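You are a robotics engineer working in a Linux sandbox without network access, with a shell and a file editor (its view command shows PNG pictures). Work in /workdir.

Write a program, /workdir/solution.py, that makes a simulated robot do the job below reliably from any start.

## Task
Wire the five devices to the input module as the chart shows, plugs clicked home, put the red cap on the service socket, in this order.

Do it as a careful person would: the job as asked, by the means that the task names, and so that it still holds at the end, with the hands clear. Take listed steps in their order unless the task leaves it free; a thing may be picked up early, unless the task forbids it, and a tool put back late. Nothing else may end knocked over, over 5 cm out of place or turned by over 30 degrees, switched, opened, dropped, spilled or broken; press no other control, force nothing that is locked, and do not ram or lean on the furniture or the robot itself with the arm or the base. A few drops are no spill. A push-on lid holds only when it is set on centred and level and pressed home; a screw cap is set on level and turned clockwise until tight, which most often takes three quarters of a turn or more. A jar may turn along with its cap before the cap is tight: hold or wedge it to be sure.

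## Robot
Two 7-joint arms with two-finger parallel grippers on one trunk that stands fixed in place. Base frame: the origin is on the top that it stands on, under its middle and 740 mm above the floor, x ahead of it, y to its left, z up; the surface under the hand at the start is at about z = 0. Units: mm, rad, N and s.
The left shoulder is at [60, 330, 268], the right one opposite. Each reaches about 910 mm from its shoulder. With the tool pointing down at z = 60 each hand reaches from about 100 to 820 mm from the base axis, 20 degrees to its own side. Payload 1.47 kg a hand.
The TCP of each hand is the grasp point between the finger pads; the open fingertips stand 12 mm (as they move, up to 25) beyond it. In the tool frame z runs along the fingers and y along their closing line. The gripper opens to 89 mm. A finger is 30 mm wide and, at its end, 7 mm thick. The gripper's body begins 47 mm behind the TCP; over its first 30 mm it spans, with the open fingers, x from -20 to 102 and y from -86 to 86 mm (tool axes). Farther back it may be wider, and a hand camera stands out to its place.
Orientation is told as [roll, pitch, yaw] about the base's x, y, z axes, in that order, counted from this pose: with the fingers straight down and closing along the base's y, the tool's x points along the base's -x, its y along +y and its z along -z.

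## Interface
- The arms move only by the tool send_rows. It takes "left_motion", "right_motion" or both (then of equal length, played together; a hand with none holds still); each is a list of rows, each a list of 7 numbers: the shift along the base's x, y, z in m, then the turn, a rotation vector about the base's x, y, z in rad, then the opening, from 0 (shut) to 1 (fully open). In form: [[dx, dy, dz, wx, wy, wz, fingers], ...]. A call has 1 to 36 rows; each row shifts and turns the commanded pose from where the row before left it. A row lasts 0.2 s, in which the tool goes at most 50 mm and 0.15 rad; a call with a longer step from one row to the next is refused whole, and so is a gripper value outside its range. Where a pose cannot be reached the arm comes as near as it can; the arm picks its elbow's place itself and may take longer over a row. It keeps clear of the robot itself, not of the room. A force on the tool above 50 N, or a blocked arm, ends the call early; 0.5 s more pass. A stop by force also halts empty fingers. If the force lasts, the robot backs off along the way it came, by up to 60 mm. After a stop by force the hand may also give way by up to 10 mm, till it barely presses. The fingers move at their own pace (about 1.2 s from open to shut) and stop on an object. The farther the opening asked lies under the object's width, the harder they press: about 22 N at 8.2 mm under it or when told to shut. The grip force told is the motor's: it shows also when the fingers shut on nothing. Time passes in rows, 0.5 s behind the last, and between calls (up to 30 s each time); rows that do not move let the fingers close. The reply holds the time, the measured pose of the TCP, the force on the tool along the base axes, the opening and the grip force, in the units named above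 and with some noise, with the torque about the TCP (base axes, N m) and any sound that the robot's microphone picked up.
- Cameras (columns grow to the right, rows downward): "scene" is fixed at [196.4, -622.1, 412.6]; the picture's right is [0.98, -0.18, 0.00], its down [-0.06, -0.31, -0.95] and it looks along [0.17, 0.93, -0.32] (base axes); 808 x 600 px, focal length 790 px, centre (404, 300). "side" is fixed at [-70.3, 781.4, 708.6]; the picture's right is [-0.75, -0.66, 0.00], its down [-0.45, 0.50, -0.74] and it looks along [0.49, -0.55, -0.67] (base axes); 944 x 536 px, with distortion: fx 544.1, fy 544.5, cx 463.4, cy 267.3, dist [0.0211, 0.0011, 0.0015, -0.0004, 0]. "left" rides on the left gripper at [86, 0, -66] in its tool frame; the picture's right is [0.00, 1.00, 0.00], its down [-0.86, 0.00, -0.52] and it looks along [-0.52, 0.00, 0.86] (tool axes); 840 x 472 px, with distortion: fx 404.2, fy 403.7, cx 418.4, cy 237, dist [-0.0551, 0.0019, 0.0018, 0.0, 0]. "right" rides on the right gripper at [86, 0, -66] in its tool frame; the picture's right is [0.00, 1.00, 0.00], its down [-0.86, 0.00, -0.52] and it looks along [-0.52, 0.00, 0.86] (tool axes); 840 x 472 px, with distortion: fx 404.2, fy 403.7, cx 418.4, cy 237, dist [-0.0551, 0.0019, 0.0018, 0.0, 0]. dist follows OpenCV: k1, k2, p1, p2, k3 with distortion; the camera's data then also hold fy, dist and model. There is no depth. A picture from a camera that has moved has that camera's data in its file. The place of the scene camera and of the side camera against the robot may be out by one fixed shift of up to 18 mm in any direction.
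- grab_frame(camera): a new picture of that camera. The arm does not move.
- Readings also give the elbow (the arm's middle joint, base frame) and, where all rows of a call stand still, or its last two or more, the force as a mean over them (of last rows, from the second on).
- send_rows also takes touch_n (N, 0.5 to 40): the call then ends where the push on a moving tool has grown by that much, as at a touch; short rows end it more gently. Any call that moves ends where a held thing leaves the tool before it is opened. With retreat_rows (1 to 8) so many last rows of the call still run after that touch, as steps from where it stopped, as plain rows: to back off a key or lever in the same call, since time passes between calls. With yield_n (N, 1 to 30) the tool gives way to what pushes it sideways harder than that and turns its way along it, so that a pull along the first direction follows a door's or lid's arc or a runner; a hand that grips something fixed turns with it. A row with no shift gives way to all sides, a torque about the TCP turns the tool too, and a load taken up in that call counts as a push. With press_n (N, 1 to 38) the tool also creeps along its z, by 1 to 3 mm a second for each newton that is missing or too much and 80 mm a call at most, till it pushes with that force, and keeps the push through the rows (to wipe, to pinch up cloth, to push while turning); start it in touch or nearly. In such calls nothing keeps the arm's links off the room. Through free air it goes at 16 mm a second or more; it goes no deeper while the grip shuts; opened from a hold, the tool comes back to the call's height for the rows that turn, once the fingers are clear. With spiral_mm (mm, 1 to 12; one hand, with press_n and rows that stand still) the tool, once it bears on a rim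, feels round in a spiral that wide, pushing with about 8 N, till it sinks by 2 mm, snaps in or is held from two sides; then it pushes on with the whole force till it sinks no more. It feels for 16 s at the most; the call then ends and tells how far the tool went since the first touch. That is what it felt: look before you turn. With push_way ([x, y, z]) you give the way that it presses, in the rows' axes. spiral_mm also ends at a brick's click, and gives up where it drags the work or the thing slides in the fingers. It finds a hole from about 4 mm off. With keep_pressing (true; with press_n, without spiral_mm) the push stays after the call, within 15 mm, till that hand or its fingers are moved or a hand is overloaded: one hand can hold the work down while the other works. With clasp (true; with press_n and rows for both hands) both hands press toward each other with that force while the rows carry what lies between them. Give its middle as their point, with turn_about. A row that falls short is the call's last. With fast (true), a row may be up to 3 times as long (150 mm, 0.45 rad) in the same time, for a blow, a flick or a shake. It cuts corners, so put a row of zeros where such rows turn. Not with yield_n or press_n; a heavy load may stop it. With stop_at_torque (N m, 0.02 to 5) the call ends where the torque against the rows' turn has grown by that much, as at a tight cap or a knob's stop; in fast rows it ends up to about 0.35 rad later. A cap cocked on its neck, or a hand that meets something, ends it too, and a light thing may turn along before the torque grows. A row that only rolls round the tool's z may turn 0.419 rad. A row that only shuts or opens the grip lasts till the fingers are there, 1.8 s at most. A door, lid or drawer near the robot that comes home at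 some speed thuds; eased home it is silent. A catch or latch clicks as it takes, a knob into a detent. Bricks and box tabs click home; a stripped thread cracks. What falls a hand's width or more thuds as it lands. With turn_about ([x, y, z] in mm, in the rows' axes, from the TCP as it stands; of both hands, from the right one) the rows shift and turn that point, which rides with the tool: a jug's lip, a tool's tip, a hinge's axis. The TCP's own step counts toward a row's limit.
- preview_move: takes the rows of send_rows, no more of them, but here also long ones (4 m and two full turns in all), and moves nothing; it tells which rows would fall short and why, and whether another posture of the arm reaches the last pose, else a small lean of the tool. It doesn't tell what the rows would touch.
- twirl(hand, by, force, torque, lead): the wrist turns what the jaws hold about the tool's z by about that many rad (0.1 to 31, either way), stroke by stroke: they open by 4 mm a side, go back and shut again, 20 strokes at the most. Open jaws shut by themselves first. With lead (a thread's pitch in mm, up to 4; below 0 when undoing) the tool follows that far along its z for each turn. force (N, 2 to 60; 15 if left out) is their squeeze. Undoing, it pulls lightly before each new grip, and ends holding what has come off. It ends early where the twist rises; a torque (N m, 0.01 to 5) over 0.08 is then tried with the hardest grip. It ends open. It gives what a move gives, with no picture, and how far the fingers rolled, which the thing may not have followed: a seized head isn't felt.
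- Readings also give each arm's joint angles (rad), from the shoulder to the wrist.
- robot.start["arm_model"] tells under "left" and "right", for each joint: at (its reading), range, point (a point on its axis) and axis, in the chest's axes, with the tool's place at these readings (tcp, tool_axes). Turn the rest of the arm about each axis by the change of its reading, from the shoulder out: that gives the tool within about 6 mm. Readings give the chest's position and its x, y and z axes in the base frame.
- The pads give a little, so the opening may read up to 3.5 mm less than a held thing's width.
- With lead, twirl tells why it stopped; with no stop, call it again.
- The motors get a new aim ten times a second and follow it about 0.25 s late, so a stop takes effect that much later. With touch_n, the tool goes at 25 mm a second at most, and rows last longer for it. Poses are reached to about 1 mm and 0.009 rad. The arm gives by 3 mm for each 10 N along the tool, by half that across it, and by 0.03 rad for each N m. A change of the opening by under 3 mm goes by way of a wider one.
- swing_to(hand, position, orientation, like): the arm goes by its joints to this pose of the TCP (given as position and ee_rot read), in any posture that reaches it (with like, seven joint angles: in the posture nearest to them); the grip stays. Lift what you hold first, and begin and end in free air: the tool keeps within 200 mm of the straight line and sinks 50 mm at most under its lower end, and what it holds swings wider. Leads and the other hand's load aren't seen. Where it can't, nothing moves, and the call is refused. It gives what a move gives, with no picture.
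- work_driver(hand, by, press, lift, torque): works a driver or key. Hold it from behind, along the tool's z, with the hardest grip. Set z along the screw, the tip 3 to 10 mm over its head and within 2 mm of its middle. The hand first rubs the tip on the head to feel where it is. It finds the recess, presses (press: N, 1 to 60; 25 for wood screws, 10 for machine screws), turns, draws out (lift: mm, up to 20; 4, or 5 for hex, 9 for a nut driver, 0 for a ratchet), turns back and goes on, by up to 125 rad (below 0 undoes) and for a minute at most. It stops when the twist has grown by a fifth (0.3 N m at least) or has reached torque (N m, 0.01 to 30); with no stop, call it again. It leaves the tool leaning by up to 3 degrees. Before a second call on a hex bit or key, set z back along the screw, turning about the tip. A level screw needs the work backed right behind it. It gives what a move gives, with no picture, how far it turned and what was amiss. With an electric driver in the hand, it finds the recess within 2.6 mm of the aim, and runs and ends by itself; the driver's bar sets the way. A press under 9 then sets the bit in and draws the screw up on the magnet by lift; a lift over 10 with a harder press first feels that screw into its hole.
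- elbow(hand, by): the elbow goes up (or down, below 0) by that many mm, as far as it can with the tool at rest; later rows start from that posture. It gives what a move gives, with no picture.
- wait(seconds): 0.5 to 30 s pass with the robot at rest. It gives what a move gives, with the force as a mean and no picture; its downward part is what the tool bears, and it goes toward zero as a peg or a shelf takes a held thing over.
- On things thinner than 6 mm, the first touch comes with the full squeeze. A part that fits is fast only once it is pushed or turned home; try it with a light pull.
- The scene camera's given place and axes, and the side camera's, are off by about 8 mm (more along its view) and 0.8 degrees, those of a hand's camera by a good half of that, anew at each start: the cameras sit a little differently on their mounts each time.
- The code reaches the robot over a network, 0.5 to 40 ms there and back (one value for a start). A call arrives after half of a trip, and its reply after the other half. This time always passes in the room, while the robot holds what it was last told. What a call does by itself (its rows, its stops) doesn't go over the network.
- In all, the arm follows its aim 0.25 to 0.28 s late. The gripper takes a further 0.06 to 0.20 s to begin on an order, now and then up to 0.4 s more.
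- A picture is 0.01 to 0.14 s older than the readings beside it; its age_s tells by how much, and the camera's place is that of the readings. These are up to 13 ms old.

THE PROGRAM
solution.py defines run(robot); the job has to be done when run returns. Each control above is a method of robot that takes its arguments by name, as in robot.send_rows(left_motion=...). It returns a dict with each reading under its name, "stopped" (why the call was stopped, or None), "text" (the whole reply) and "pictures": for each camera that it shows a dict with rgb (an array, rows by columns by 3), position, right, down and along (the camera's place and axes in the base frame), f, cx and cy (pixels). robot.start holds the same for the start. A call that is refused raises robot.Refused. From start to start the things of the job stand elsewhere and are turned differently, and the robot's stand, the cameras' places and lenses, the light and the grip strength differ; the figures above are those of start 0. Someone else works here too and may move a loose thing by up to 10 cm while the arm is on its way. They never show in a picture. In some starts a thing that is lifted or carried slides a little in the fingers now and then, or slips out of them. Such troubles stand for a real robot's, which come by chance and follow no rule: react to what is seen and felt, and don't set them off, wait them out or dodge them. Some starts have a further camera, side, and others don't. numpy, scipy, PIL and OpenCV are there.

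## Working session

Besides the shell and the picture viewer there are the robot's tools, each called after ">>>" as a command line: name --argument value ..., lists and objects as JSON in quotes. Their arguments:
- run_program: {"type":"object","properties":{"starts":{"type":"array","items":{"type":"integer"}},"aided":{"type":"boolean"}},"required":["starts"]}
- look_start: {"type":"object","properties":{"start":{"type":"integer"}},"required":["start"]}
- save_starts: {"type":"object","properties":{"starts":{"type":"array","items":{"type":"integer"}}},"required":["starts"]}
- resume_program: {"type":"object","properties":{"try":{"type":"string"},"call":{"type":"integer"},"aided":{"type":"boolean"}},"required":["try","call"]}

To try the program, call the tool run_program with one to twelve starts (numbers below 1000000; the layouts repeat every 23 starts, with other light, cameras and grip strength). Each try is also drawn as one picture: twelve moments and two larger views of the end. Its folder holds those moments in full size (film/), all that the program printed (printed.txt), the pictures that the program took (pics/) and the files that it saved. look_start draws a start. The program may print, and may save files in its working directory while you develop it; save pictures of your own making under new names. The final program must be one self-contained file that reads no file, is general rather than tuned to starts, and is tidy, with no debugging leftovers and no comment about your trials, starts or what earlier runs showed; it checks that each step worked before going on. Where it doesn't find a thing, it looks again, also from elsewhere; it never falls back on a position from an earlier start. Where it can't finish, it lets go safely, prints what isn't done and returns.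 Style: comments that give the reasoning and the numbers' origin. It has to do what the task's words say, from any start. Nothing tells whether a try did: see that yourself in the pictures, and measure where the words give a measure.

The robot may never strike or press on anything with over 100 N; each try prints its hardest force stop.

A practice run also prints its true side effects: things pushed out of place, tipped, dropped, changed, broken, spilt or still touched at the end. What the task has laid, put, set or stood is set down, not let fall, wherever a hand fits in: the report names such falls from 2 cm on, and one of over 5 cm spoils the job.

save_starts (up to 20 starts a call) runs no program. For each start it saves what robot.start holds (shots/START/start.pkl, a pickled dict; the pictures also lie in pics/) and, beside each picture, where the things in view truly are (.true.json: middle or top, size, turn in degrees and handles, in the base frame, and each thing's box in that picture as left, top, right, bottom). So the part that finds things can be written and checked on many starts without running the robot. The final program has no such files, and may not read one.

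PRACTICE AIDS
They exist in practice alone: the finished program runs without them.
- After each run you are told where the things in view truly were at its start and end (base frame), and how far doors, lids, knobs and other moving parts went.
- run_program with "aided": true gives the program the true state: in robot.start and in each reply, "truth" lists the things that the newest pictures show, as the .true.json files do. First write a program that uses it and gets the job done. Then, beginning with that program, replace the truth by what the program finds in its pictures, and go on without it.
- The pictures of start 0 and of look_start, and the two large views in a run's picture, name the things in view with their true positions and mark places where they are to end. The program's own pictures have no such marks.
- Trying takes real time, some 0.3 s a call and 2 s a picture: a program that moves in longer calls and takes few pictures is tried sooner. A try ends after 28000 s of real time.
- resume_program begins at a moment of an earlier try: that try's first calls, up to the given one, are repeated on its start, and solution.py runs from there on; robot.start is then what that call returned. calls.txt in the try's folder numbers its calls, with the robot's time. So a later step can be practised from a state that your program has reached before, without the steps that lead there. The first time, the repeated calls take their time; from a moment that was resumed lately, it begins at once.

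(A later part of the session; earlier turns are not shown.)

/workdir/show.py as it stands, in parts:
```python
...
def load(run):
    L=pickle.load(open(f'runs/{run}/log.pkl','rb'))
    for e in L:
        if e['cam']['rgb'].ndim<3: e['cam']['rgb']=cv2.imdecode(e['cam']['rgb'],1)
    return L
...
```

View /workdir/v/a.png

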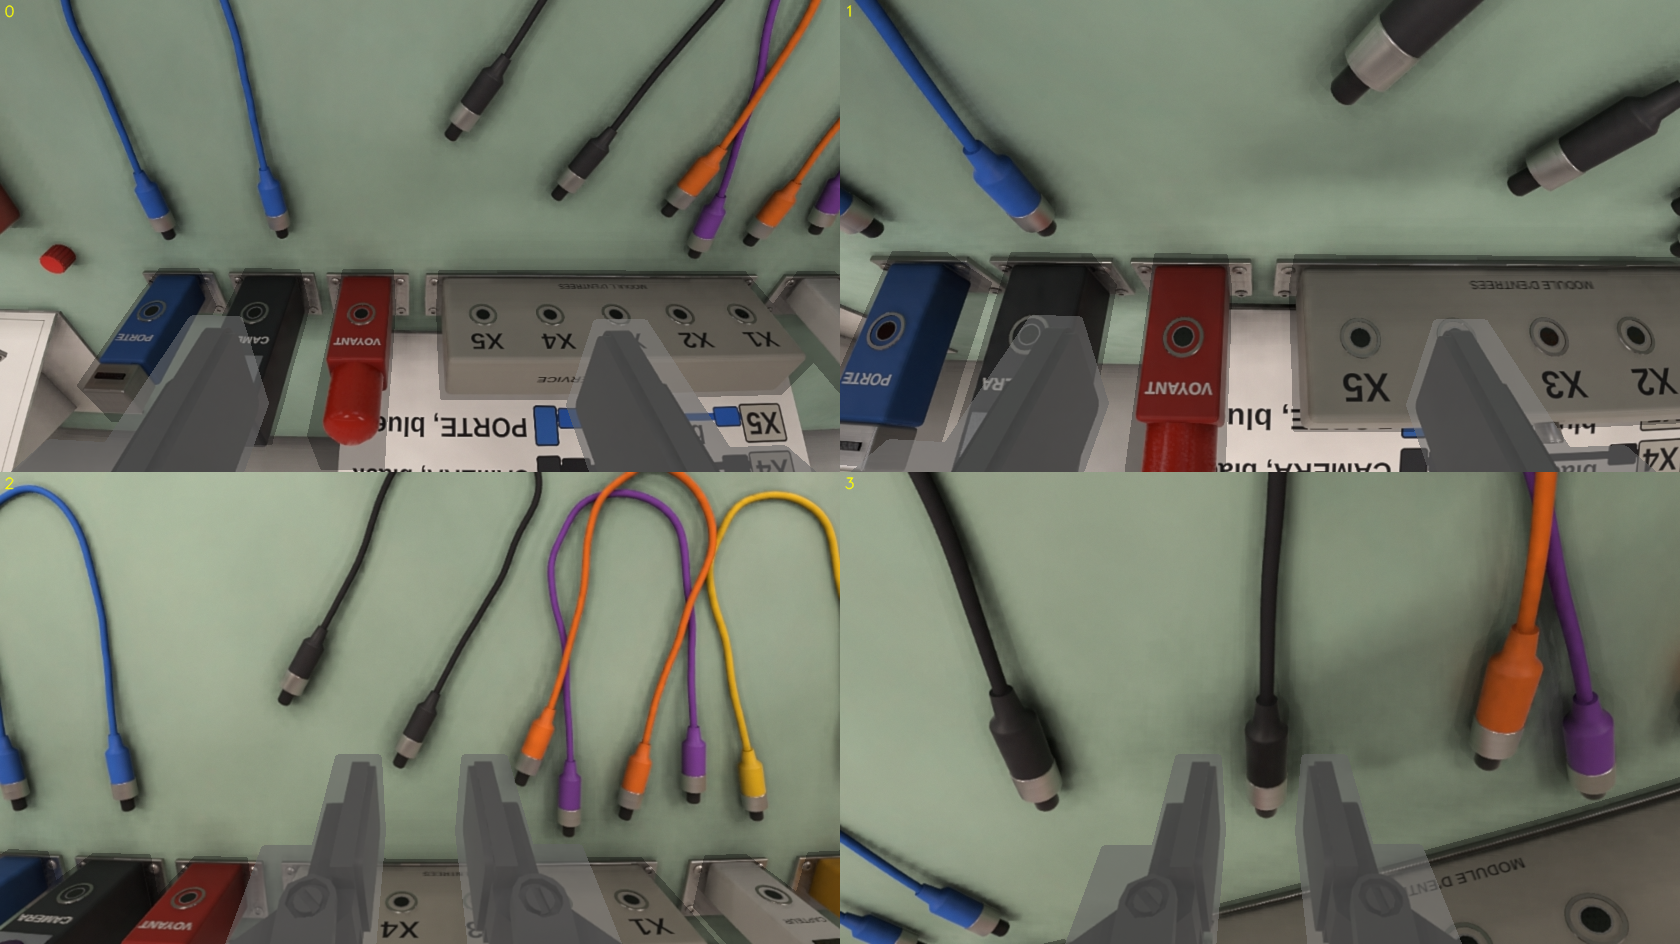

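```bash
cd /workdir && ls -la . src runs && cat src/10_head.py && cat src/20_view.py
```

```text
.:
total 100
drwxr-xr-x  8 agent agent 4096 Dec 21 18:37 .
drwxr-xr-x 22 root  root  4096 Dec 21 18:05 ..
-rw-r--r--  1 agent agent 6359 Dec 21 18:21 aided.py
-rw-r--r--  1 agent agent 4301 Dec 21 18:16 ba0.py
-rw-r--r--  1 agent agent 1107 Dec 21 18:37 cal006.pkl
-rw-r--r--  1 agent agent 1543 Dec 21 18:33 col.py
-rw-r--r--  1 agent agent  918 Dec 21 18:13 e1.py
-rw-r--r--  1 agent agent  842 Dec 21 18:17 e2.py
-rw-r--r--  1 agent agent  446 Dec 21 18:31 kin.py
-rw-r--r--  1 agent agent 3021 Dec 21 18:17 lib0.py
-rw-r--r--  1 agent agent 1782 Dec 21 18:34 m2.py
-rw-r--r--  1 agent agent  804 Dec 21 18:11 mont.py
drwxr-xr-x  2 agent agent 4096 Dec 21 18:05 pics
-rw-r--r--  1 agent agent  235 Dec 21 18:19 pp.py
drwxr-xr-x  9 agent agent 4096 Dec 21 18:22 runs
drwxr-xr-x 25 agent agent 4096 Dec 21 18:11 shots
-rw-r--r--  1 agent agent  767 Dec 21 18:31 show.py
-rw-r--r--  1 agent agent 6359 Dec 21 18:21 solution.py
drwxr-xr-x  2 agent agent 4096 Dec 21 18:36 src
drwxr-xr-x  3 agent agent 4096 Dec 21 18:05 start0
-rw-r--r--  1 agent agent 1428 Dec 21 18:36 t_cal.py
drwxr-xr-x  2 agent agent 4096 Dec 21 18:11 v

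runs:
total 36
drwxr-xr-x 9 agent agent 4096 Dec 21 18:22 .
drwxr-xr-x 8 agent agent 4096 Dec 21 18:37 ..
drwxr-xr-x 4 agent agent 4096 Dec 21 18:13 003_start1
drwxr-xr-x 4 agent agent 4096 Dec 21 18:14 004_start1
drwxr-xr-x 4 agent agent 4096 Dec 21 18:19 005_start1
drwxr-xr-x 4 agent agent 4096 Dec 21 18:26 006_start0
drwxr-xr-x 4 agent agent 4096 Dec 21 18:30 006_start1
drwxr-xr-x 4 agent agent 4096 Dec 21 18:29 006_start10
drwxr-xr-x 4 agent agent 4096 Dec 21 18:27 006_start17

src:
total 24
drwxr-xr-x 2 agent agent  4096 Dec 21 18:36 .
drwxr-xr-x 8 agent agent  4096 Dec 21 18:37 ..
-rw-r--r-- 1 agent agent  3264 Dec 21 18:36 10_head.py
-rw-r--r-- 1 agent agent 11420 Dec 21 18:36 20_view.py
"""Wire five devices to the input module as the chart shows, then cap the service socket.

Each hand first finds the row of sockets and calibrates its camera on them. All further work
is done in the station's frame: origin on the table under socket X3, x into the sockets, y to
the left along the row, z up. Units are mm and N; angles are degrees unless they are joints.
"""
import functools
import itertools
from dataclasses import dataclass

import cv2
import numpy as np
from scipy.optimize import least_squares
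from scipy.spatial.transform import Rotation

# ---------------------------------------------------------------- the job and its parts

# The wiring chart: each lead with its socket on the module and its device.
CHART = {
    "yellow": ("X1", "RIDEAU"),
    "orange": ("X2", "VOYANT"),
    "purple": ("X3", "CAPTEUR"),
    "black": ("X4", "CAMERA"),
    "blue": ("X5", "PORTE"),
}

# The module and the devices are screwed down in one row with their faces flush. Their
# measures were triangulated from hand-camera pictures; where the row stands is found anew.
SOCKET_Y = {"RIDEAU": 290, "CAPTEUR": 200, "X1": 100, "X2": 50, "X3": 0, "X4": -50, "X5": -100,
            "VOYANT": -190, "CAMERA": -270, "PORTE": -350}
SOCKET_Z = 46.0
HOLE_R = 4.6
HOUSINGS = (  # middle y, half width, height; all are about 46 deep
    (290, 18, 208), (200, 17, 119), (0, 131, 87), (-190, 20, 137), (-270, 23, 122), (-350, 17, 110))
HOUSING_DEPTH = 46
FOOT_MARGIN = (4, 15, 4)  # the foot plates: how far they stand out ahead and sideways, their height
SERVICE_TOP = np.array([22.0, 0.0, 95.0])
SERVICE_LENGTH = 10.0

# A plug is a solid of revolution. Places along its axis count from its middle toward the nose.
TAIL, NECK, SHOULDER, NUT, NUT_FRONT, NOSE = -28.5, -19.5, -15.5, 5.5, 17.5, 28.5
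TAIL_R, NECK_R, BODY_R, NUT_R, NOSE_R, CABLE_R = 3.3, 4.2, 7.25, 7.5, 4.4, 2.2
CABLE_LENGTH = 355.0
CAP_R, CAP_HEIGHT = 10.0, 15.0

# Hues, with the half width of the window, after the table's colour is scaled to TABLE_RGB.
TABLE_RGB = np.array([0.88, 1.0, 0.86], np.float32)
HUES = {"red": (2, 11), "orange": (22, 10), "yellow": (46, 13), "blue": (218, 20), "purple": (280, 30)}

AHEAD, LEFT, UP = np.eye(3)


class Trouble(Exception):
    """A step did not work out; the caller may try it afresh."""


def unit(v):
    return v / np.linalg.norm(v, axis=-1, keepdims=True)


def turn(axis, degrees):
    return Rotation.from_rotvec(np.radians(degrees) * np.asarray(axis, float)).as_matrix()


def ramp(value, zero, one):
    return np.clip((value - zero) / (one - zero), 0, 1)


def socket_point(name):
    return np.array([0.0, SOCKET_Y[name], SOCKET_Z])


@dataclass
class Plug:
    """Where a plug is: its middle and the unit vector toward its nose."""
    centre: np.ndarray
    axis: np.ndarray
    score: float = 0.0

    @property
    def heading(self):
        return np.degrees(np.arctan2(self.axis[1], self.axis[0]))

    @property
    def pitch(self):
        """Above zero with the nose up."""
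        return np.degrees(np.arcsin(self.axis[2]))

    def at(self, s):
        return self.centre + s * self.axis


def seated(socket):
    """A plug that is home has its nut against the face."""
    return Plug(socket_point(socket) - NUT_FRONT * AHEAD, AHEAD)


# ---------------------------------------------------------------- pictures

CAMERA_IN_TOOL = np.array([86.0, 0.0, -66.0])
CAMERA_AXES_IN_TOOL = turn(LEFT, -31.16) @ turn(UP, 90)  # columns: right, down, along


def box_corners(xs, ys, zs):
    return np.array(list(itertools.product(xs, ys, zs)), float)


class View:
    """A hand camera's picture with the camera's corrected place in the station's frame."""

    def __init__(self, picture, gap, calibration):
        self.rgb = picture["rgb"].astype(np.float32)
        self.gap = gap
        self.focal = np.array([picture["f"], picture.get("fy", picture["f"])])
        self.middle = np.array([picture["cx"], picture["cy"]])
        self.dist = np.array(picture.get("dist", np.zeros(5)), float)
        self.told_eye = np.array(picture["position"], float)
        axes = np.array([picture["right"], picture["down"], picture["along"]]).T
        self.told_axes = Rotation.from_matrix(axes).as_matrix()
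        self.maps = {}
        self.place(calibration)

    def place(self, calibration):
        """Apply a calibration: mount shift (3), mount turn (3), station origin (3), station yaw."""
        to_station = turn(UP, -calibration[9])
        told_eye = to_station @ (self.told_eye - calibration[6:9])
        told_axes = to_station @ self.told_axes
        self.eye = told_eye + told_axes @ calibration[:3]
        self.axes = told_axes @ turn(calibration[3:6], 1)
        self.tool_axes = told_axes @ CAMERA_AXES_IN_TOOL.T
        self.tcp = told_eye - self.tool_axes @ CAMERA_IN_TOOL

    def project(self, points):
        q = (points - self.eye) @ self.axes
        depth = np.maximum(q[..., 2], 1.0)
        # The lens model folds back far outside the picture, so such points are held off it.
        x, y = np.clip(q[..., 0] / depth, -2, 2), np.clip(q[..., 1] / depth, -1.2, 1.2)
        k1, k2, p1, p2, k3 = self.dist
        r2 = x * x + y * y
        radial = 1 + r2 * (k1 + r2 * (k2 + r2 * k3))
        bent = np.stack([x * radial + 2 * p1 * x * y + p2 * (r2 + 2 * x * x),
                         y * radial + p1 * (r2 + 2 * y * y) + 2 * p2 * x * y], -1)
        return bent * self.focal + self.middle

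    def sample(self, image, points):
        """The image's values where these points appear; zero outside the picture."""
        pixels = self.project(points).astype(np.float32)
        grid = pixels.reshape(-1, pixels.shape[-2], 2)
        values = cv2.remap(image, grid, None, cv2.INTER_LINEAR)
        return values.reshape(points.shape[:-1] + image.shape[2:])

    def slide_to_height(self, point, z):
        """The point at height z that hides, or is hidden by, the given one."""
        return self.eye + (point - self.eye) * (z - self.eye[2]) / (point[2] - self.eye[2])

    def outline(self, corners, margin=0):
        """Mask of the picture that a convex solid covers."""
        mask = np.zeros(self.rgb.shape[:2], np.uint8)
        hull = cv2.convexHull(self.project(corners).round().astype(np.int32))
        cv2.fillConvexPoly(mask, hull, 1)
        if margin:
            cv2.polylines(mask, [hull], True, 1, 2 * margin)
        return mask > 0

    def open_view(self):
        """1 where the hand's own fingers do not hide the scene."""
        hidden = np.zeros(self.rgb.shape[:2], bool)
        tip = fingertip_reach(self.gap)
        for side in (-1, 1):
            inner = self.gap / 2 - 1
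            pad = box_corners((-16, 16), (side * inner, side * (inner + 12)), (tip, tip - 40))
            link = box_corners((-15, 15), (side * inner, side * (inner + 24)), (tip - 33, tip - 70))
            for part in (pad, link):
                hidden |= self.outline(self.tcp + part @ self.tool_axes.T, 3)
        return (~hidden).astype(np.float32)

    def open_table(self):
        """1 where neither the fingers nor the housings, which share the leads' colours, show."""
        hidden = self.open_view == 0
        for y, half, height in HOUSINGS:
            for z in range(0, height, 30):  # in slices, as the lens bends long edges
                for edge in np.arange(y - half, y + half, 45):
                    hidden |= self.outline(box_corners(
                        (0, HOUSING_DEPTH), (edge, min(edge + 45, y + half)), (z, min(z + 30, height))), 1)
        return (~hidden).astype(np.float32)

    def grey(self):
        return self.rgb.mean(2)

    def balanced(self):
        """The picture scaled so that the green table top has the colour TABLE_RGB."""
        red, green, blue = self.rgb[::4, ::4].reshape(-1, 3).T
        table = (green > 1.02 * red) & (green > 1.05 * blue) & (green > 50)
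        if table.sum() < 200:
            raise Trouble("the table is not in the picture")
        return self.rgb * TABLE_RGB / np.float32([np.median(c[table]) for c in (red, green, blue)])

    def hsv(self):
        return cv2.split(cv2.cvtColor(cv2.GaussianBlur(self.balanced, (0, 0), 0.6), cv2.COLOR_RGB2HSV))

    def colour(self, name):
        """How much each pixel looks like this colour, from 0 to 1."""
        if name not in self.maps:
            hue, saturation, value = self.hsv
            if name == "black":
                # Black plastic has under 0.4 of the table's brightness, shadows have over 0.55.
                likeness = ramp(value, 0.66, 0.36) * ramp(saturation * value, 0.2, 0.12)
            elif name == "table":
                # Shadows keep the table's ratios of red and blue to green.
                tint = np.log((self.balanced + 0.03) / (TABLE_RGB + 0.03))
                tint = cv2.GaussianBlur(tint[..., ::2] - tint[..., 1:2], (0, 0), 0.8)
                likeness = ramp(np.linalg.norm(tint, axis=2), 0.24, 0.1) * ramp(value, 0.33, 0.5)
            else:
                middle, half = HUES[name]
                off = np.abs((hue - middle + 180) % 360 - 180)
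                full = 0.55 if name == "purple" else 0.75  # the saturation of the plastic
                likeness = (ramp(off, 1.3 * half, 0.8 * half)
                            * ramp(saturation * value / (value + 0.03), 0.35 * full, 0.9 * full))
            self.maps[name] = likeness.astype(np.float32)
        return self.maps[name]


def fingertip_reach(gap):
    """How far the fingertips stand beyond the TCP; the fingers swing forward as they shut."""
    return 24.5 - 12.5 * (gap / 89) ** 2.3


def plane_grid(origin, along_rows, rows, along_columns, columns):
    return (np.asarray(origin, float) + np.asarray(rows)[:, None, None] * along_rows
            + np.asarray(columns)[None, :, None] * along_columns)


def peaks(response, floor, spacing):
    """Rows and columns of the local maxima above a floor, the strongest first."""
    top = cv2.dilate(response, np.ones((2 * spacing + 1, 2 * spacing + 1), np.uint8))
    rows, columns = np.nonzero((response >= top) & (response > floor))
    found = []
    for k in np.argsort(-response[rows, columns]):
        if all(max(abs(rows[k] - r), abs(columns[k] - c)) > spacing for r, c in found):
            found.append((rows[k], columns[k]))
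    return found


# ---------------------------------------------------------------- sockets and calibration

def hole_contrast(view, points):
    """How much brighter than a point of the face its rim is, in the rim's darkest direction."""
    angles = np.radians(np.arange(0, 360, 45))[:, None]
    around = np.cos(angles) * LEFT + np.sin(angles) * UP
    at = lambda radius: np.array([view.sample(view.grey, points + radius * a) for a in around])
    inside = at(2.3).mean(0)
    rim = np.maximum(at(5.3), at(6.5)).min(0)
    seen = np.min([view.sample(view.open_view, points + 7 * a) for a in around], 0)
    return (seen * (rim - inside) / (rim + inside + 10)).astype(np.float32)


def centre_hole(view, point):
    """The middle of the hole near this point of the face, from a circle fitted to its edge."""
    angles = np.radians(np.arange(0, 360, 15))
    around = np.cos(angles)[:, None] * LEFT + np.sin(angles)[:, None] * UP
    radii = np.arange(2.8, 6.5, 0.1)
    terms = np.c_[around[:, 1:], np.ones(len(angles))]
    for _ in range(3):
        profile = view.sample(view.grey, point + around[:, None] * radii[:, None])
        edge = radii[np.gradient(cv2.blur(profile, (7, 1)), axis=1).argmax(1)]
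        dy, dz, radius = fit = np.linalg.lstsq(terms, edge, rcond=None)[0]
        point = point + dy * LEFT + dz * UP
    is_round = np.std(edge - terms @ fit) < 0.35 and abs(radius - HOLE_R) < 0.8
    return point if is_round else None


def find_hole(view, socket, reach):
    """Where this socket's hole shows on the face, if it does within reach of its expected place."""
    offsets = np.arange(-reach, reach + 0.1, 0.5)
    grid = plane_grid(socket_point(socket), UP, offsets, LEFT, offsets)
    contrast = hole_contrast(view, grid)
    best = np.unravel_index(contrast.argmax(), contrast.shape)
    return centre_hole(view, grid[best]) if contrast[best] > 0.12 else None


def match_socket_row(view):
    """Shift and yaw that lay the row of sockets on the holes seen, or None.

    The view's frame need only be roughly the station's: holes are sought on a wide band of its
    face plane and then slid along their rays to the known height of the sockets.
    """
    grid = plane_grid((0, 0, 0), UP, np.arange(-20.0, 110), LEFT, np.arange(-600.0, 600))
    found = peaks(hole_contrast(view, grid), 0.15, 6)[:30]
    holes = np.array([complex(*view.slide_to_height(grid[k], SOCKET_Z)[:2]) for k in found])
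    row = 1j * np.array(list(SOCKET_Y.values()))
    best_count, best = 5.5, None  # the module's five holes alone would match one place off, too
    for a, b in itertools.permutations(holes, 2):
        for u, v in itertools.combinations(row, 2):
            factor = (a - b) / (u - v)
            if abs(abs(factor) - 1) < 0.08 and abs(np.angle(factor)) < 0.3:
                misses = np.abs(a + factor * (row - u) - holes[:, None]).min(0)
                count = ramp(misses, 8, 3).sum()
                if count > best_count:
                    best_count, best = count, (a - factor * u, np.degrees(np.angle(factor)))
    return None if best is None else (np.array([best[0].real, best[0].imag, 0]), best[1])


def adjust(calibration, sightings):
    """Camera mount and station place that best explain all holes seen, with the rms in px."""
    def misses(guess):
        out = []
        for view, points, pixels in sightings:
            view.place(guess)
            out.append((view.project(points) - pixels).ravel())
        # Weak priors, for 0.3 px of noise: mounts are off by about 5 mm and 0.5 degrees, and
        # the station stands on the robot's own top.
        return np.concatenate(out + [guess[:3] * 0.3 / 5, guess[3:6] * 0.3 / 0.5, guess[8:9] * 0.3 / 2])

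    fit = least_squares(misses, calibration, loss="soft_l1", f_scale=0.5)
    return fit.x, np.sqrt(np.mean(misses(fit.x) ** 2))


def sight_sockets(view, reach):
    """(view, points, pixels) of the holes that show, for adjust()."""
    holes = {name: find_hole(view, name, reach) for name in SOCKET_Y}
    names = [name for name in holes if holes[name] is not None]
    return (view, np.array([socket_point(name) for name in names]).reshape(-1, 3),
            view.project(np.array([holes[name] for name in names]).reshape(-1, 3)))
```

```bash
cd /workdir && cat aided.py && cat t_cal.py show.py mont.py
```

```text
import time, pickle, functools
import numpy as np, cv2
from scipy.spatial.transform import Rotation as Rot
np.set_printoptions(precision=1,suppress=True,linewidth=200)
R0=np.diag([-1.,1,-1]);UP=np.array([0,0,1.])
def ori(tilt=0,yaw=0,roll=0):
    return (Rot.from_euler('z',yaw,degrees=True)*Rot.from_euler('x',roll,degrees=True)*Rot.from_euler('y',-tilt,degrees=True)).as_matrix()@R0
LOG=[]
class Hand:
    def __init__(s,robot,name):
        s.r=robot;s.n=name;s.note(robot.start);s.gap=88.7
    def note(s,o):
        s.o=o;n=s.n
        s.p=np.array(o[n+'_position'],float);s.R=Rot.from_euler('xyz',o[n+'_ee_rot']).as_matrix()@R0
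        s.opening=o[n+'_opening'];s.f=np.array(o[n+'_wrist_force'])
    def go(s,*way,gap=None,step=45,still=1,**k):
        if gap is not None:s.gap=gap
        g=s.gap/88.7;p,R=s.p,s.R;rows=[]
        for q,Q in way:
            Q=R if Q is None else Q
            d=np.array(q,float)-p;w=Rot.from_matrix(Q@R.T).as_rotvec()
            n=int(max(1,np.ceil(np.linalg.norm(d)/step),np.ceil(np.linalg.norm(w)/0.14)))
            rows+=[[*(d/n/1000),*(w/n),g]]*n;p,R=p+d,Q
        rows+=[[0]*6+[g]]*still
        while rows:
            o=s.r.send_rows(**{s.n+'_motion':[[float(x) for x in r] for r in rows[:36]]},**k);s.note(o);rows=rows[36:]
            ex=[l for l in o['text'].split('\n') if not l.startswith(('left_','right_','clock','chest','left joints','right joints'))]
            print(' ',s.n[0],o['clock'],s.p,'e',s.p-p,'f',s.f,'o',s.opening,o['stopped'] or '',ex or '')
            if o['stopped']:break
        return o
    def pic(s,tag):
        o=s.r.grab_frame(camera=s.n);c=dict(o['pictures'][s.n]);c['rgb']=cv2.imencode('.png',c['rgb'])[1]
        T=[t for t in o['truth']]
        LOG.append(dict(hand=s.n,p=s.p,R=s.R,opening=s.opening,cam=c,tag=tag,truth=T))
        return T
def P(t):
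    y=np.radians(t['yaw']+90);return np.array(t['centre'],float),np.array([np.cos(y),np.sin(y),0])
SOCK={'yellow':(290,100),'orange':(50,-190),'purple':(200,0),'black':(-50,-270),'blue':(-100,-350)}
def curve(a,da,b,db,L=350):
    t=np.linspace(0,1,40)[:,None]
    for k in range(10,300,5):
        c=(1-t)**3*a+3*(1-t)**2*t*(a-k*da)+3*(1-t)*t*t*(b-k*db)+t**3*b
        if np.linalg.norm(np.diff(c,axis=0),axis=1).sum()>L:break
    return c
def plan(loose,Y):
    X=np.array([1.,0]);keys=sorted(loose)
    @functools.cache
    def cab(c,i0,i1):
        e=[]
        for i,f in enumerate((i0,i1)):
            if f:e+=[np.array([384.,Y+SOCK[c][i]]),X]
            else:p,a=loose[c,i];e+=[p[:2]-28*a[:2],a[:2]]
        return np.vstack([curve(*e)]+[[[x,Y+SOCK[c][i]] for x in (395,405,415)] for i,f in enumerate((i0,i1)) if f])
    @functools.cache
    def pen(k,c,i0,i1):
        p,a=loose[k];q=cab(c,i0,i1)-p[:2]
        u=q@a[:2];v=q@[-a[1],a[0]]
        d=np.hypot(np.maximum(0,np.maximum(u-25,-35-u)),v).min()
        return max(0,45-d)**2/100
    @functools.cache
    def best(rem):
        if not rem:return 0,()
        out=[]
        for k in rem:
            c=sum(pen(k,o,(o,0) not in rem,(o,1) not in rem) for o in SOCK if o!=k[0])
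            b=best(rem-{k});out.append((c*(1+.03*len(rem))+b[0]+(0.01*len(rem)*list(SOCK).index(k[0])),(k,)+b[1]))
        return min(out)
    return best(frozenset(keys))
def run(robot):
    try: main(robot)
    finally: pickle.dump(LOG,open('log.pkl','wb'))
def main(robot):
    H={n:Hand(robot,n) for n in ('left','right')}
    T=robot.start['truth'];Y=[t for t in T if t['name']=='service socket'][0]['centre'][1]
    park={'left':[280,520,290],'right':[280,-520,290]}
    cur=[None]
    def use(n):
        o='left' if n=='right' else 'right'
        if cur[0]!=n:
            H[o].go(([H[o].p[0],H[o].p[1],max(H[o].p[2],260)],None),(park[o],ori()));H[n].go(([300,H[n].p[1],280],None))
        cur[0]=n;return H[n]
    for n,y in (('right',min(Y-150,-50)),('left',max(Y+50,150))):
        h=use(n)
        for p,R in (([290,y,190],ori(8)),([330,y-50,105],ori(20,-25)),([330,y+50,105],ori(20,25)),([330,y,90],ori(30)),([340,y,180],ori(-15))):
            h.go((p,R),gap=88.7 ,still=2);T=h.pic('cal')
    tilt=8;done=set()
    for it in range(13):
        loose={}
        for c in SOCK:
            ps=sorted([P(t) for t in T if t['name']==c+' plug'],key=lambda q:-q[0][1])
            fr=[i for i in (0,1) if not any(abs(q[0]-[412.5,Y+SOCK[c][i],46]).max()<3 for q in ps)]
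            ps=[q for q in ps if not (q[0][0]>409 and q[0][2]>40)]
            for i,q in zip(fr,ps):loose[c,i]=q
        if not loose:break
        cost,order=plan(loose,Y);k=order[0];p,a=loose[k];ys=Y+SOCK[k[0]][k[1]]
        print('PLAN',round(cost,1),order[:4],p,a)
        m=(p[1]+ys)/2
        h=use(cur[0] if abs(m)<60 else 'left' if m>0 else 'right')
        def near(T,p):return min([t for t in T if t['name']==k[0]+' plug'],key=lambda t:np.linalg.norm(np.array(t['centre'])-p))
        h.go(([p[0]-10,p[1],170],ori(-18)),gap=28,still=2);T=h.pic('over');t=near(T,p);p,a=P(t);yaw=t['yaw']+90
        print('PICK',k,p,yaw,t['tilt'])
        R=ori(tilt,yaw);g=p-4*a;g[2]=7.5
        tz=1.2+15*np.sin(np.radians(tilt))+24*np.cos(np.radians(tilt))
        q=g-(tz-7.5)/np.cos(np.radians(tilt))*R[:,2]
        h.go((q+UP*80,R),(q+UP*22,R),still=2);T=h.pic('hover');p2=P(near(T,p))[0]
        if np.linalg.norm(p2-p)>2:print('MOVED',p2);h.go((h.p+UP*100,None));continue
        h.go((q,R),step=8,touch_n=6,still=0)
        h.go(gap=0,still=1);nose=h.R.T@(g+32.5*a-h.p);h.pic('grasp')
        R=ori(tilt,0,-30 if ys>Y+250 else 0);S=np.array([430,ys,46]);e=S-R@nose
        up=h.p+UP*68
        h.go((up,None),([min(up[0],365),up[1],up[2]],ori(tilt)),([365,e[1],up[2]],R),(e-[20,0,0],R),step=25,still=2);T=h.pic('carried')
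        t=near(T,S-[48,0,0]);print('INHAND',h.R.T@(P(t)[0]-h.p),'exp',nose-h.R.T@[28.5,0,0],t['yaw']+90,t['tilt'])
        if h.opening<10:print('LOST');h.go((h.p+[-30,0,100],None),gap=28);continue
        h.go((e-[4,0,0],R),step=8);h.pic('pre')
        o=h.go((e+[18,0,0],R),step=4,touch_n=22)
        h.go((h.p+h.f/2.4,None),still=1)
        h.go(gap=25)
        h.go((h.p-R[:,2]*35+[-5,0,0],None),([330,ys,170],ori(-18)),still=2);T=h.pic('after')
        t=near(T,S-[17,0,0]);print('RESULT',t['centre'],t['yaw']+90,t['tilt'])
    h=use('right');h.go(([330,Y-300,230],ori(-22)),gap=88,still=2);h.pic('end')
    h.go(([330,min(Y-50,100),260],ori(-22)),still=2);h.pic('end')
import glob,sys,pickle,time
exec(''.join(open(f).read() for f in sorted(glob.glob('src/[12]*.py'))))
from show import load
np.set_printoptions(precision=2,suppress=True,linewidth=200)
def calib(L,hand,verbose=False):
    cal=np.array([0,0,0,0,0,0,430,0,0,0.]);S=[]
    for e in L:
        if e['tag']=='cal' and e['hand']==hand:
            t=time.time();v=View(e['cam'],e['opening'],cal)
            if not S:
                m=match_socket_row(v)
                if verbose:print('row',m)
                if m is None:
                    cal[7]=[t for t in e['truth'] if 'service' in t['name']][0]['centre'][1]
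                else: cal[6:9]+=m[0];cal[9]=m[1]
                v.place(cal)
            S.append(sight_sockets(v,12 if len(S)<3 else 5));cal,rms=adjust(cal,S)
            if verbose:print(hand,len(S[-1][1]),cal,round(rms,2),round(time.time()-t,2))
    return cal
if __name__=='__main__':
  C={}
  for r in sys.argv[1:]:
    L=load(r)
    for h in ('left','right'):C[r,h]=calib(L,h,True)
  pickle.dump(C,open('cal006.pkl','wb'))
  e=L[3];v=View(e['cam'],e['opening'],C[r,e['hand']]);print(v.tcp+C[r,e['hand']][6:9],e['p'],v.tool_axes,e['R'])
  from mont import mont
  ims=[]
  for i in (0,3,10,11):
    e=L[i];v=View(e['cam'],e['opening'],C[r,e['hand']]);ims.append((v.rgb[...,::-1]*(.4+.3*v.open_view+.3*v.open_table)[...,None]+60*(1-v.open_view)[...,None]).clip(0,255).astype(np.uint8))
  mont(ims,'v/a.png',2)
import sys,pickle,cv2
from mont import mont
def load(run):
    L=pickle.load(open(f'runs/{run}/log.pkl','rb'))
    for e in L:
        if e['cam']['rgb'].ndim<3: e['cam']['rgb']=cv2.imdecode(e['cam']['rgb'],1)
    return L
if __name__=='__main__':
    L=load(sys.argv[1]);sel=sys.argv[2].split(',');cols=int(sys.argv[3]);sc=float(sys.argv[4])
    def ok(i,e):
        for s in sel:
            if s==e['tag'] or s==str(i):return True
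            if '-' in s and s[0].isdigit():
                a,b=s.split('-')
                if int(a)<=i<=int(b):return True
    I=[i for i,e in enumerate(L) if ok(i,e)]
    mont([L[i]['cam']['rgb'][...,::-1].copy() for i in I],sys.argv[5] if len(sys.argv)>5 else 'v/a.png',cols,sc,[f"{i} {L[i]['tag']} {L[i]['hand']}" for i in I])
import sys,cv2,numpy as np
def mont(files,out,cols=2,scale=1.0,labels=None):
    ims=[cv2.imread(f) if isinstance(f,str) else f for f in files]
    ims=[cv2.resize(i,None,fx=scale,fy=scale,interpolation=cv2.INTER_AREA if scale<1 else cv2.INTER_CUBIC) for i in ims]
    h=max(i.shape[0] for i in ims);w=max(i.shape[1] for i in ims)
    rows=(len(ims)+cols-1)//cols
    M=np.zeros((rows*h,cols*w,3),np.uint8)
    for k,i in enumerate(ims):
        r,c=divmod(k,cols)
        M[r*h:r*h+i.shape[0],c*w:c*w+i.shape[1]]=i
        t=labels[k] if labels else (files[k][-28:] if isinstance(files[k],str) else str(k))
        cv2.putText(M,str(t),(c*w+4,r*h+16),0,0.5,(0,255,255),1,cv2.LINE_AA)
    cv2.imwrite(out,M)
if __name__=='__main__':
    mont(sys.argv[4:],sys.argv[1],int(sys.argv[2]),float(sys.argv[3]))
```

```bash
cd /workdir && python3 show.py 006_start1 over 3 0.6 v/a.png && python3 show.py 006_start1 hover 3 0.6 v/b.png && python3 show.py 006_start1 carried 3 0.6 v/c.png; cat kin.py; python3 -c "
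import pickle
s=pickle.load(open('shots/0/start.pkl','rb'))
print(s.keys());print(s['arm_model']);print(s['text'])"
```

```text
import pickle,numpy as np
from scipy.spatial.transform import Rotation as Rot
from scipy.optimize import least_squares
np.set_printoptions(precision=2,suppress=True,linewidth=200)
for s in range(23):
    S=pickle.load(open(f'shots/{s}/start.pkl','rb'))
    print(s,np.array(S['left_position']).round(),np.array(S['left_joint angles']),np.array(S['left_elbow']).round(),'|',np.array(S['right_position']).round(),np.array(S['right_joint angles']))
dict_keys(['stopped', 'text', 'clock', 'left_position', 'left_ee_rot', 'left_wrist_force', 'left_moment', 'left_opening', 'left_grasp_force', 'left_joint angles', 'left_elbow', 'right_position', 'right_ee_rot', 'right_wrist_force', 'right_moment', 'right_opening', 'right_grasp_force', 'right_joint angles', 'right_elbow', 'chest position', 'chest axes', 'pictures', 'arm_model'])
{'left': {'at': [-1.102, -0.42848, 0.44419, 2.11604, 0.18151, 1.4193, 2.42007], 'range': [[-3.05433, 3.05433], [-2.02458, 2.05949], [-3.05433, 3.05433], [-0.05236, 3.15905], [-3.05433, 3.05433], [-1.65806, 3.10669], [-3.05433, 3.05433]], 'point': [[60.0, 330.0, 0.0], [60.0, 330.0, 0.0], [5.0, 221.4, 266.6], [44.6, 249.7, 286.3], [316.8, 470.3, 309.9], [316.8, 470.3, 309.9], [373.9, 520.5, 212.9]], 'axis': [[0.0, 0.0, -1.0], [-0.8921, 0.4518, 0.0], [0.1877, 0.3706, -0.9096], [-0.6289, 0.7567, 0.1785], [-0.7424, -0.6527, 0.1511], [-0.6602, 0.7511, 0.0], [0.0001, 0.0, 1.0]], 'slides': [False, False, False, False, False, False, False], 'tcp': [373.8, 520.5, 63.1], 'tool_axes': [[-1.0, 0.0004, 0.0001], [0.0004, 1.0, 0.0], [-0.0001, 0.0, -1.0]]}, 'right': {'at': [0.35517, 0.25831, 0.36338, 1.38806, -0.09146, 1.5118, -2.42828], 'range': [[-3.05433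, 3.05433], [-2.02458, 2.05949], [-3.05433, 3.05433], [-0.05236, 3.15905], [-3.05433, 3.05433], [-1.65806, 3.10669], [-3.05433, 3.05433]], 'point': [[60.0, -330.0, 0.0], [60.0, -330.0, 0.0], [130.2, -304.0, 283.3], [168.2, -270.0, 270.8], [434.8, -48.7, 327.6], [434.8, -48.7, 327.6], [492.4, 1.0, 230.6]], 'axis': [[0.0, 0.0, 1.0], [-0.3478, 0.9376, 0.0], [0.2395, 0.0888, 0.9668], [-0.6473, 0.7568, 0.0908], [0.7551, 0.6529, -0.059], [-0.6541, 0.7564, -0.0004], [0.0003, -0.0004, -1.0]], 'slides': [False, False, False, False, False, False, False], 'tcp': [492.4, 0.9, 80.8], 'tool_axes': [[-1.0, 0.0003, -0.0003], [0.0003, 1.0, -0.0004], [0.0003, -0.0004, -1.0]]}}
clock: 0.0
left_position: [374.2, 520.3, 330.9]
left_ee_rot: [0.0, 0.0, 0.0]
left_wrist_force: [0.1, 0.2, 0.3]
left_moment: [-0.02, 0.01, -0.01]
left_opening: 88.7
left_grasp_force: 0.1
left_joint angles: [-1.101, -0.428, 0.445, 2.115, 0.182, 1.419, 2.421]
left_elbow: [44.9, 249.1, 552.6]
right_position: [492.5, 0.8, 349.0]
right_ee_rot: [0.0, 0.0, 0.0]
right_wrist_force: [0.6, -0.1, -0.5]
right_moment: [-0.01, 0.0, 0.0]
right_opening: 88.7
right_grasp_force: 0.0
right_joint angles: [0.356, 0.258, 0.363, 1.388, -0.091, 1.511, -2.428]
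right_elbow: [170.0, -273.0, 539.2]
chest position: [0.0, 0.1, 267.8]
chest axes: [[1.0, -0.0004, 0.0], [0.0004, 1.0, 0.0], [0.0, 0.0, 1.0]]
```

View /workdir/v/a.png

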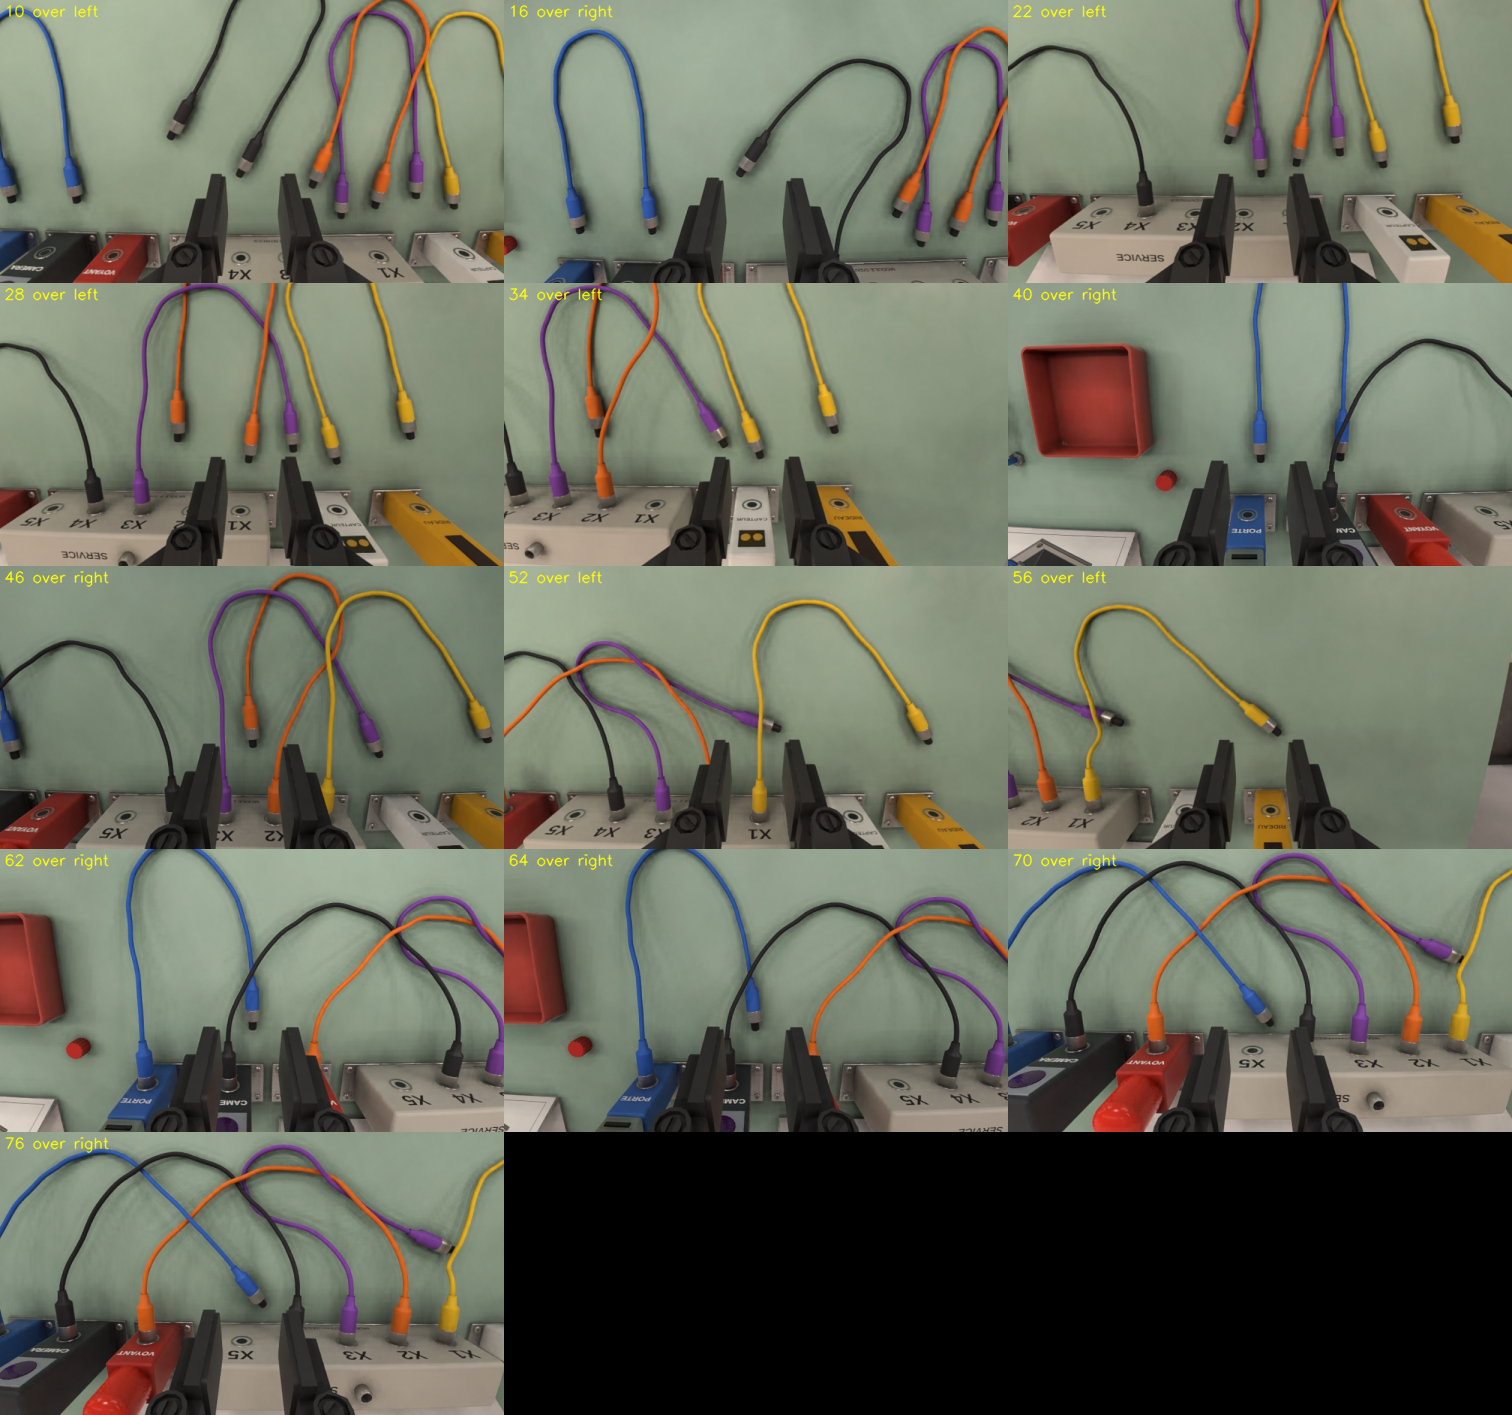

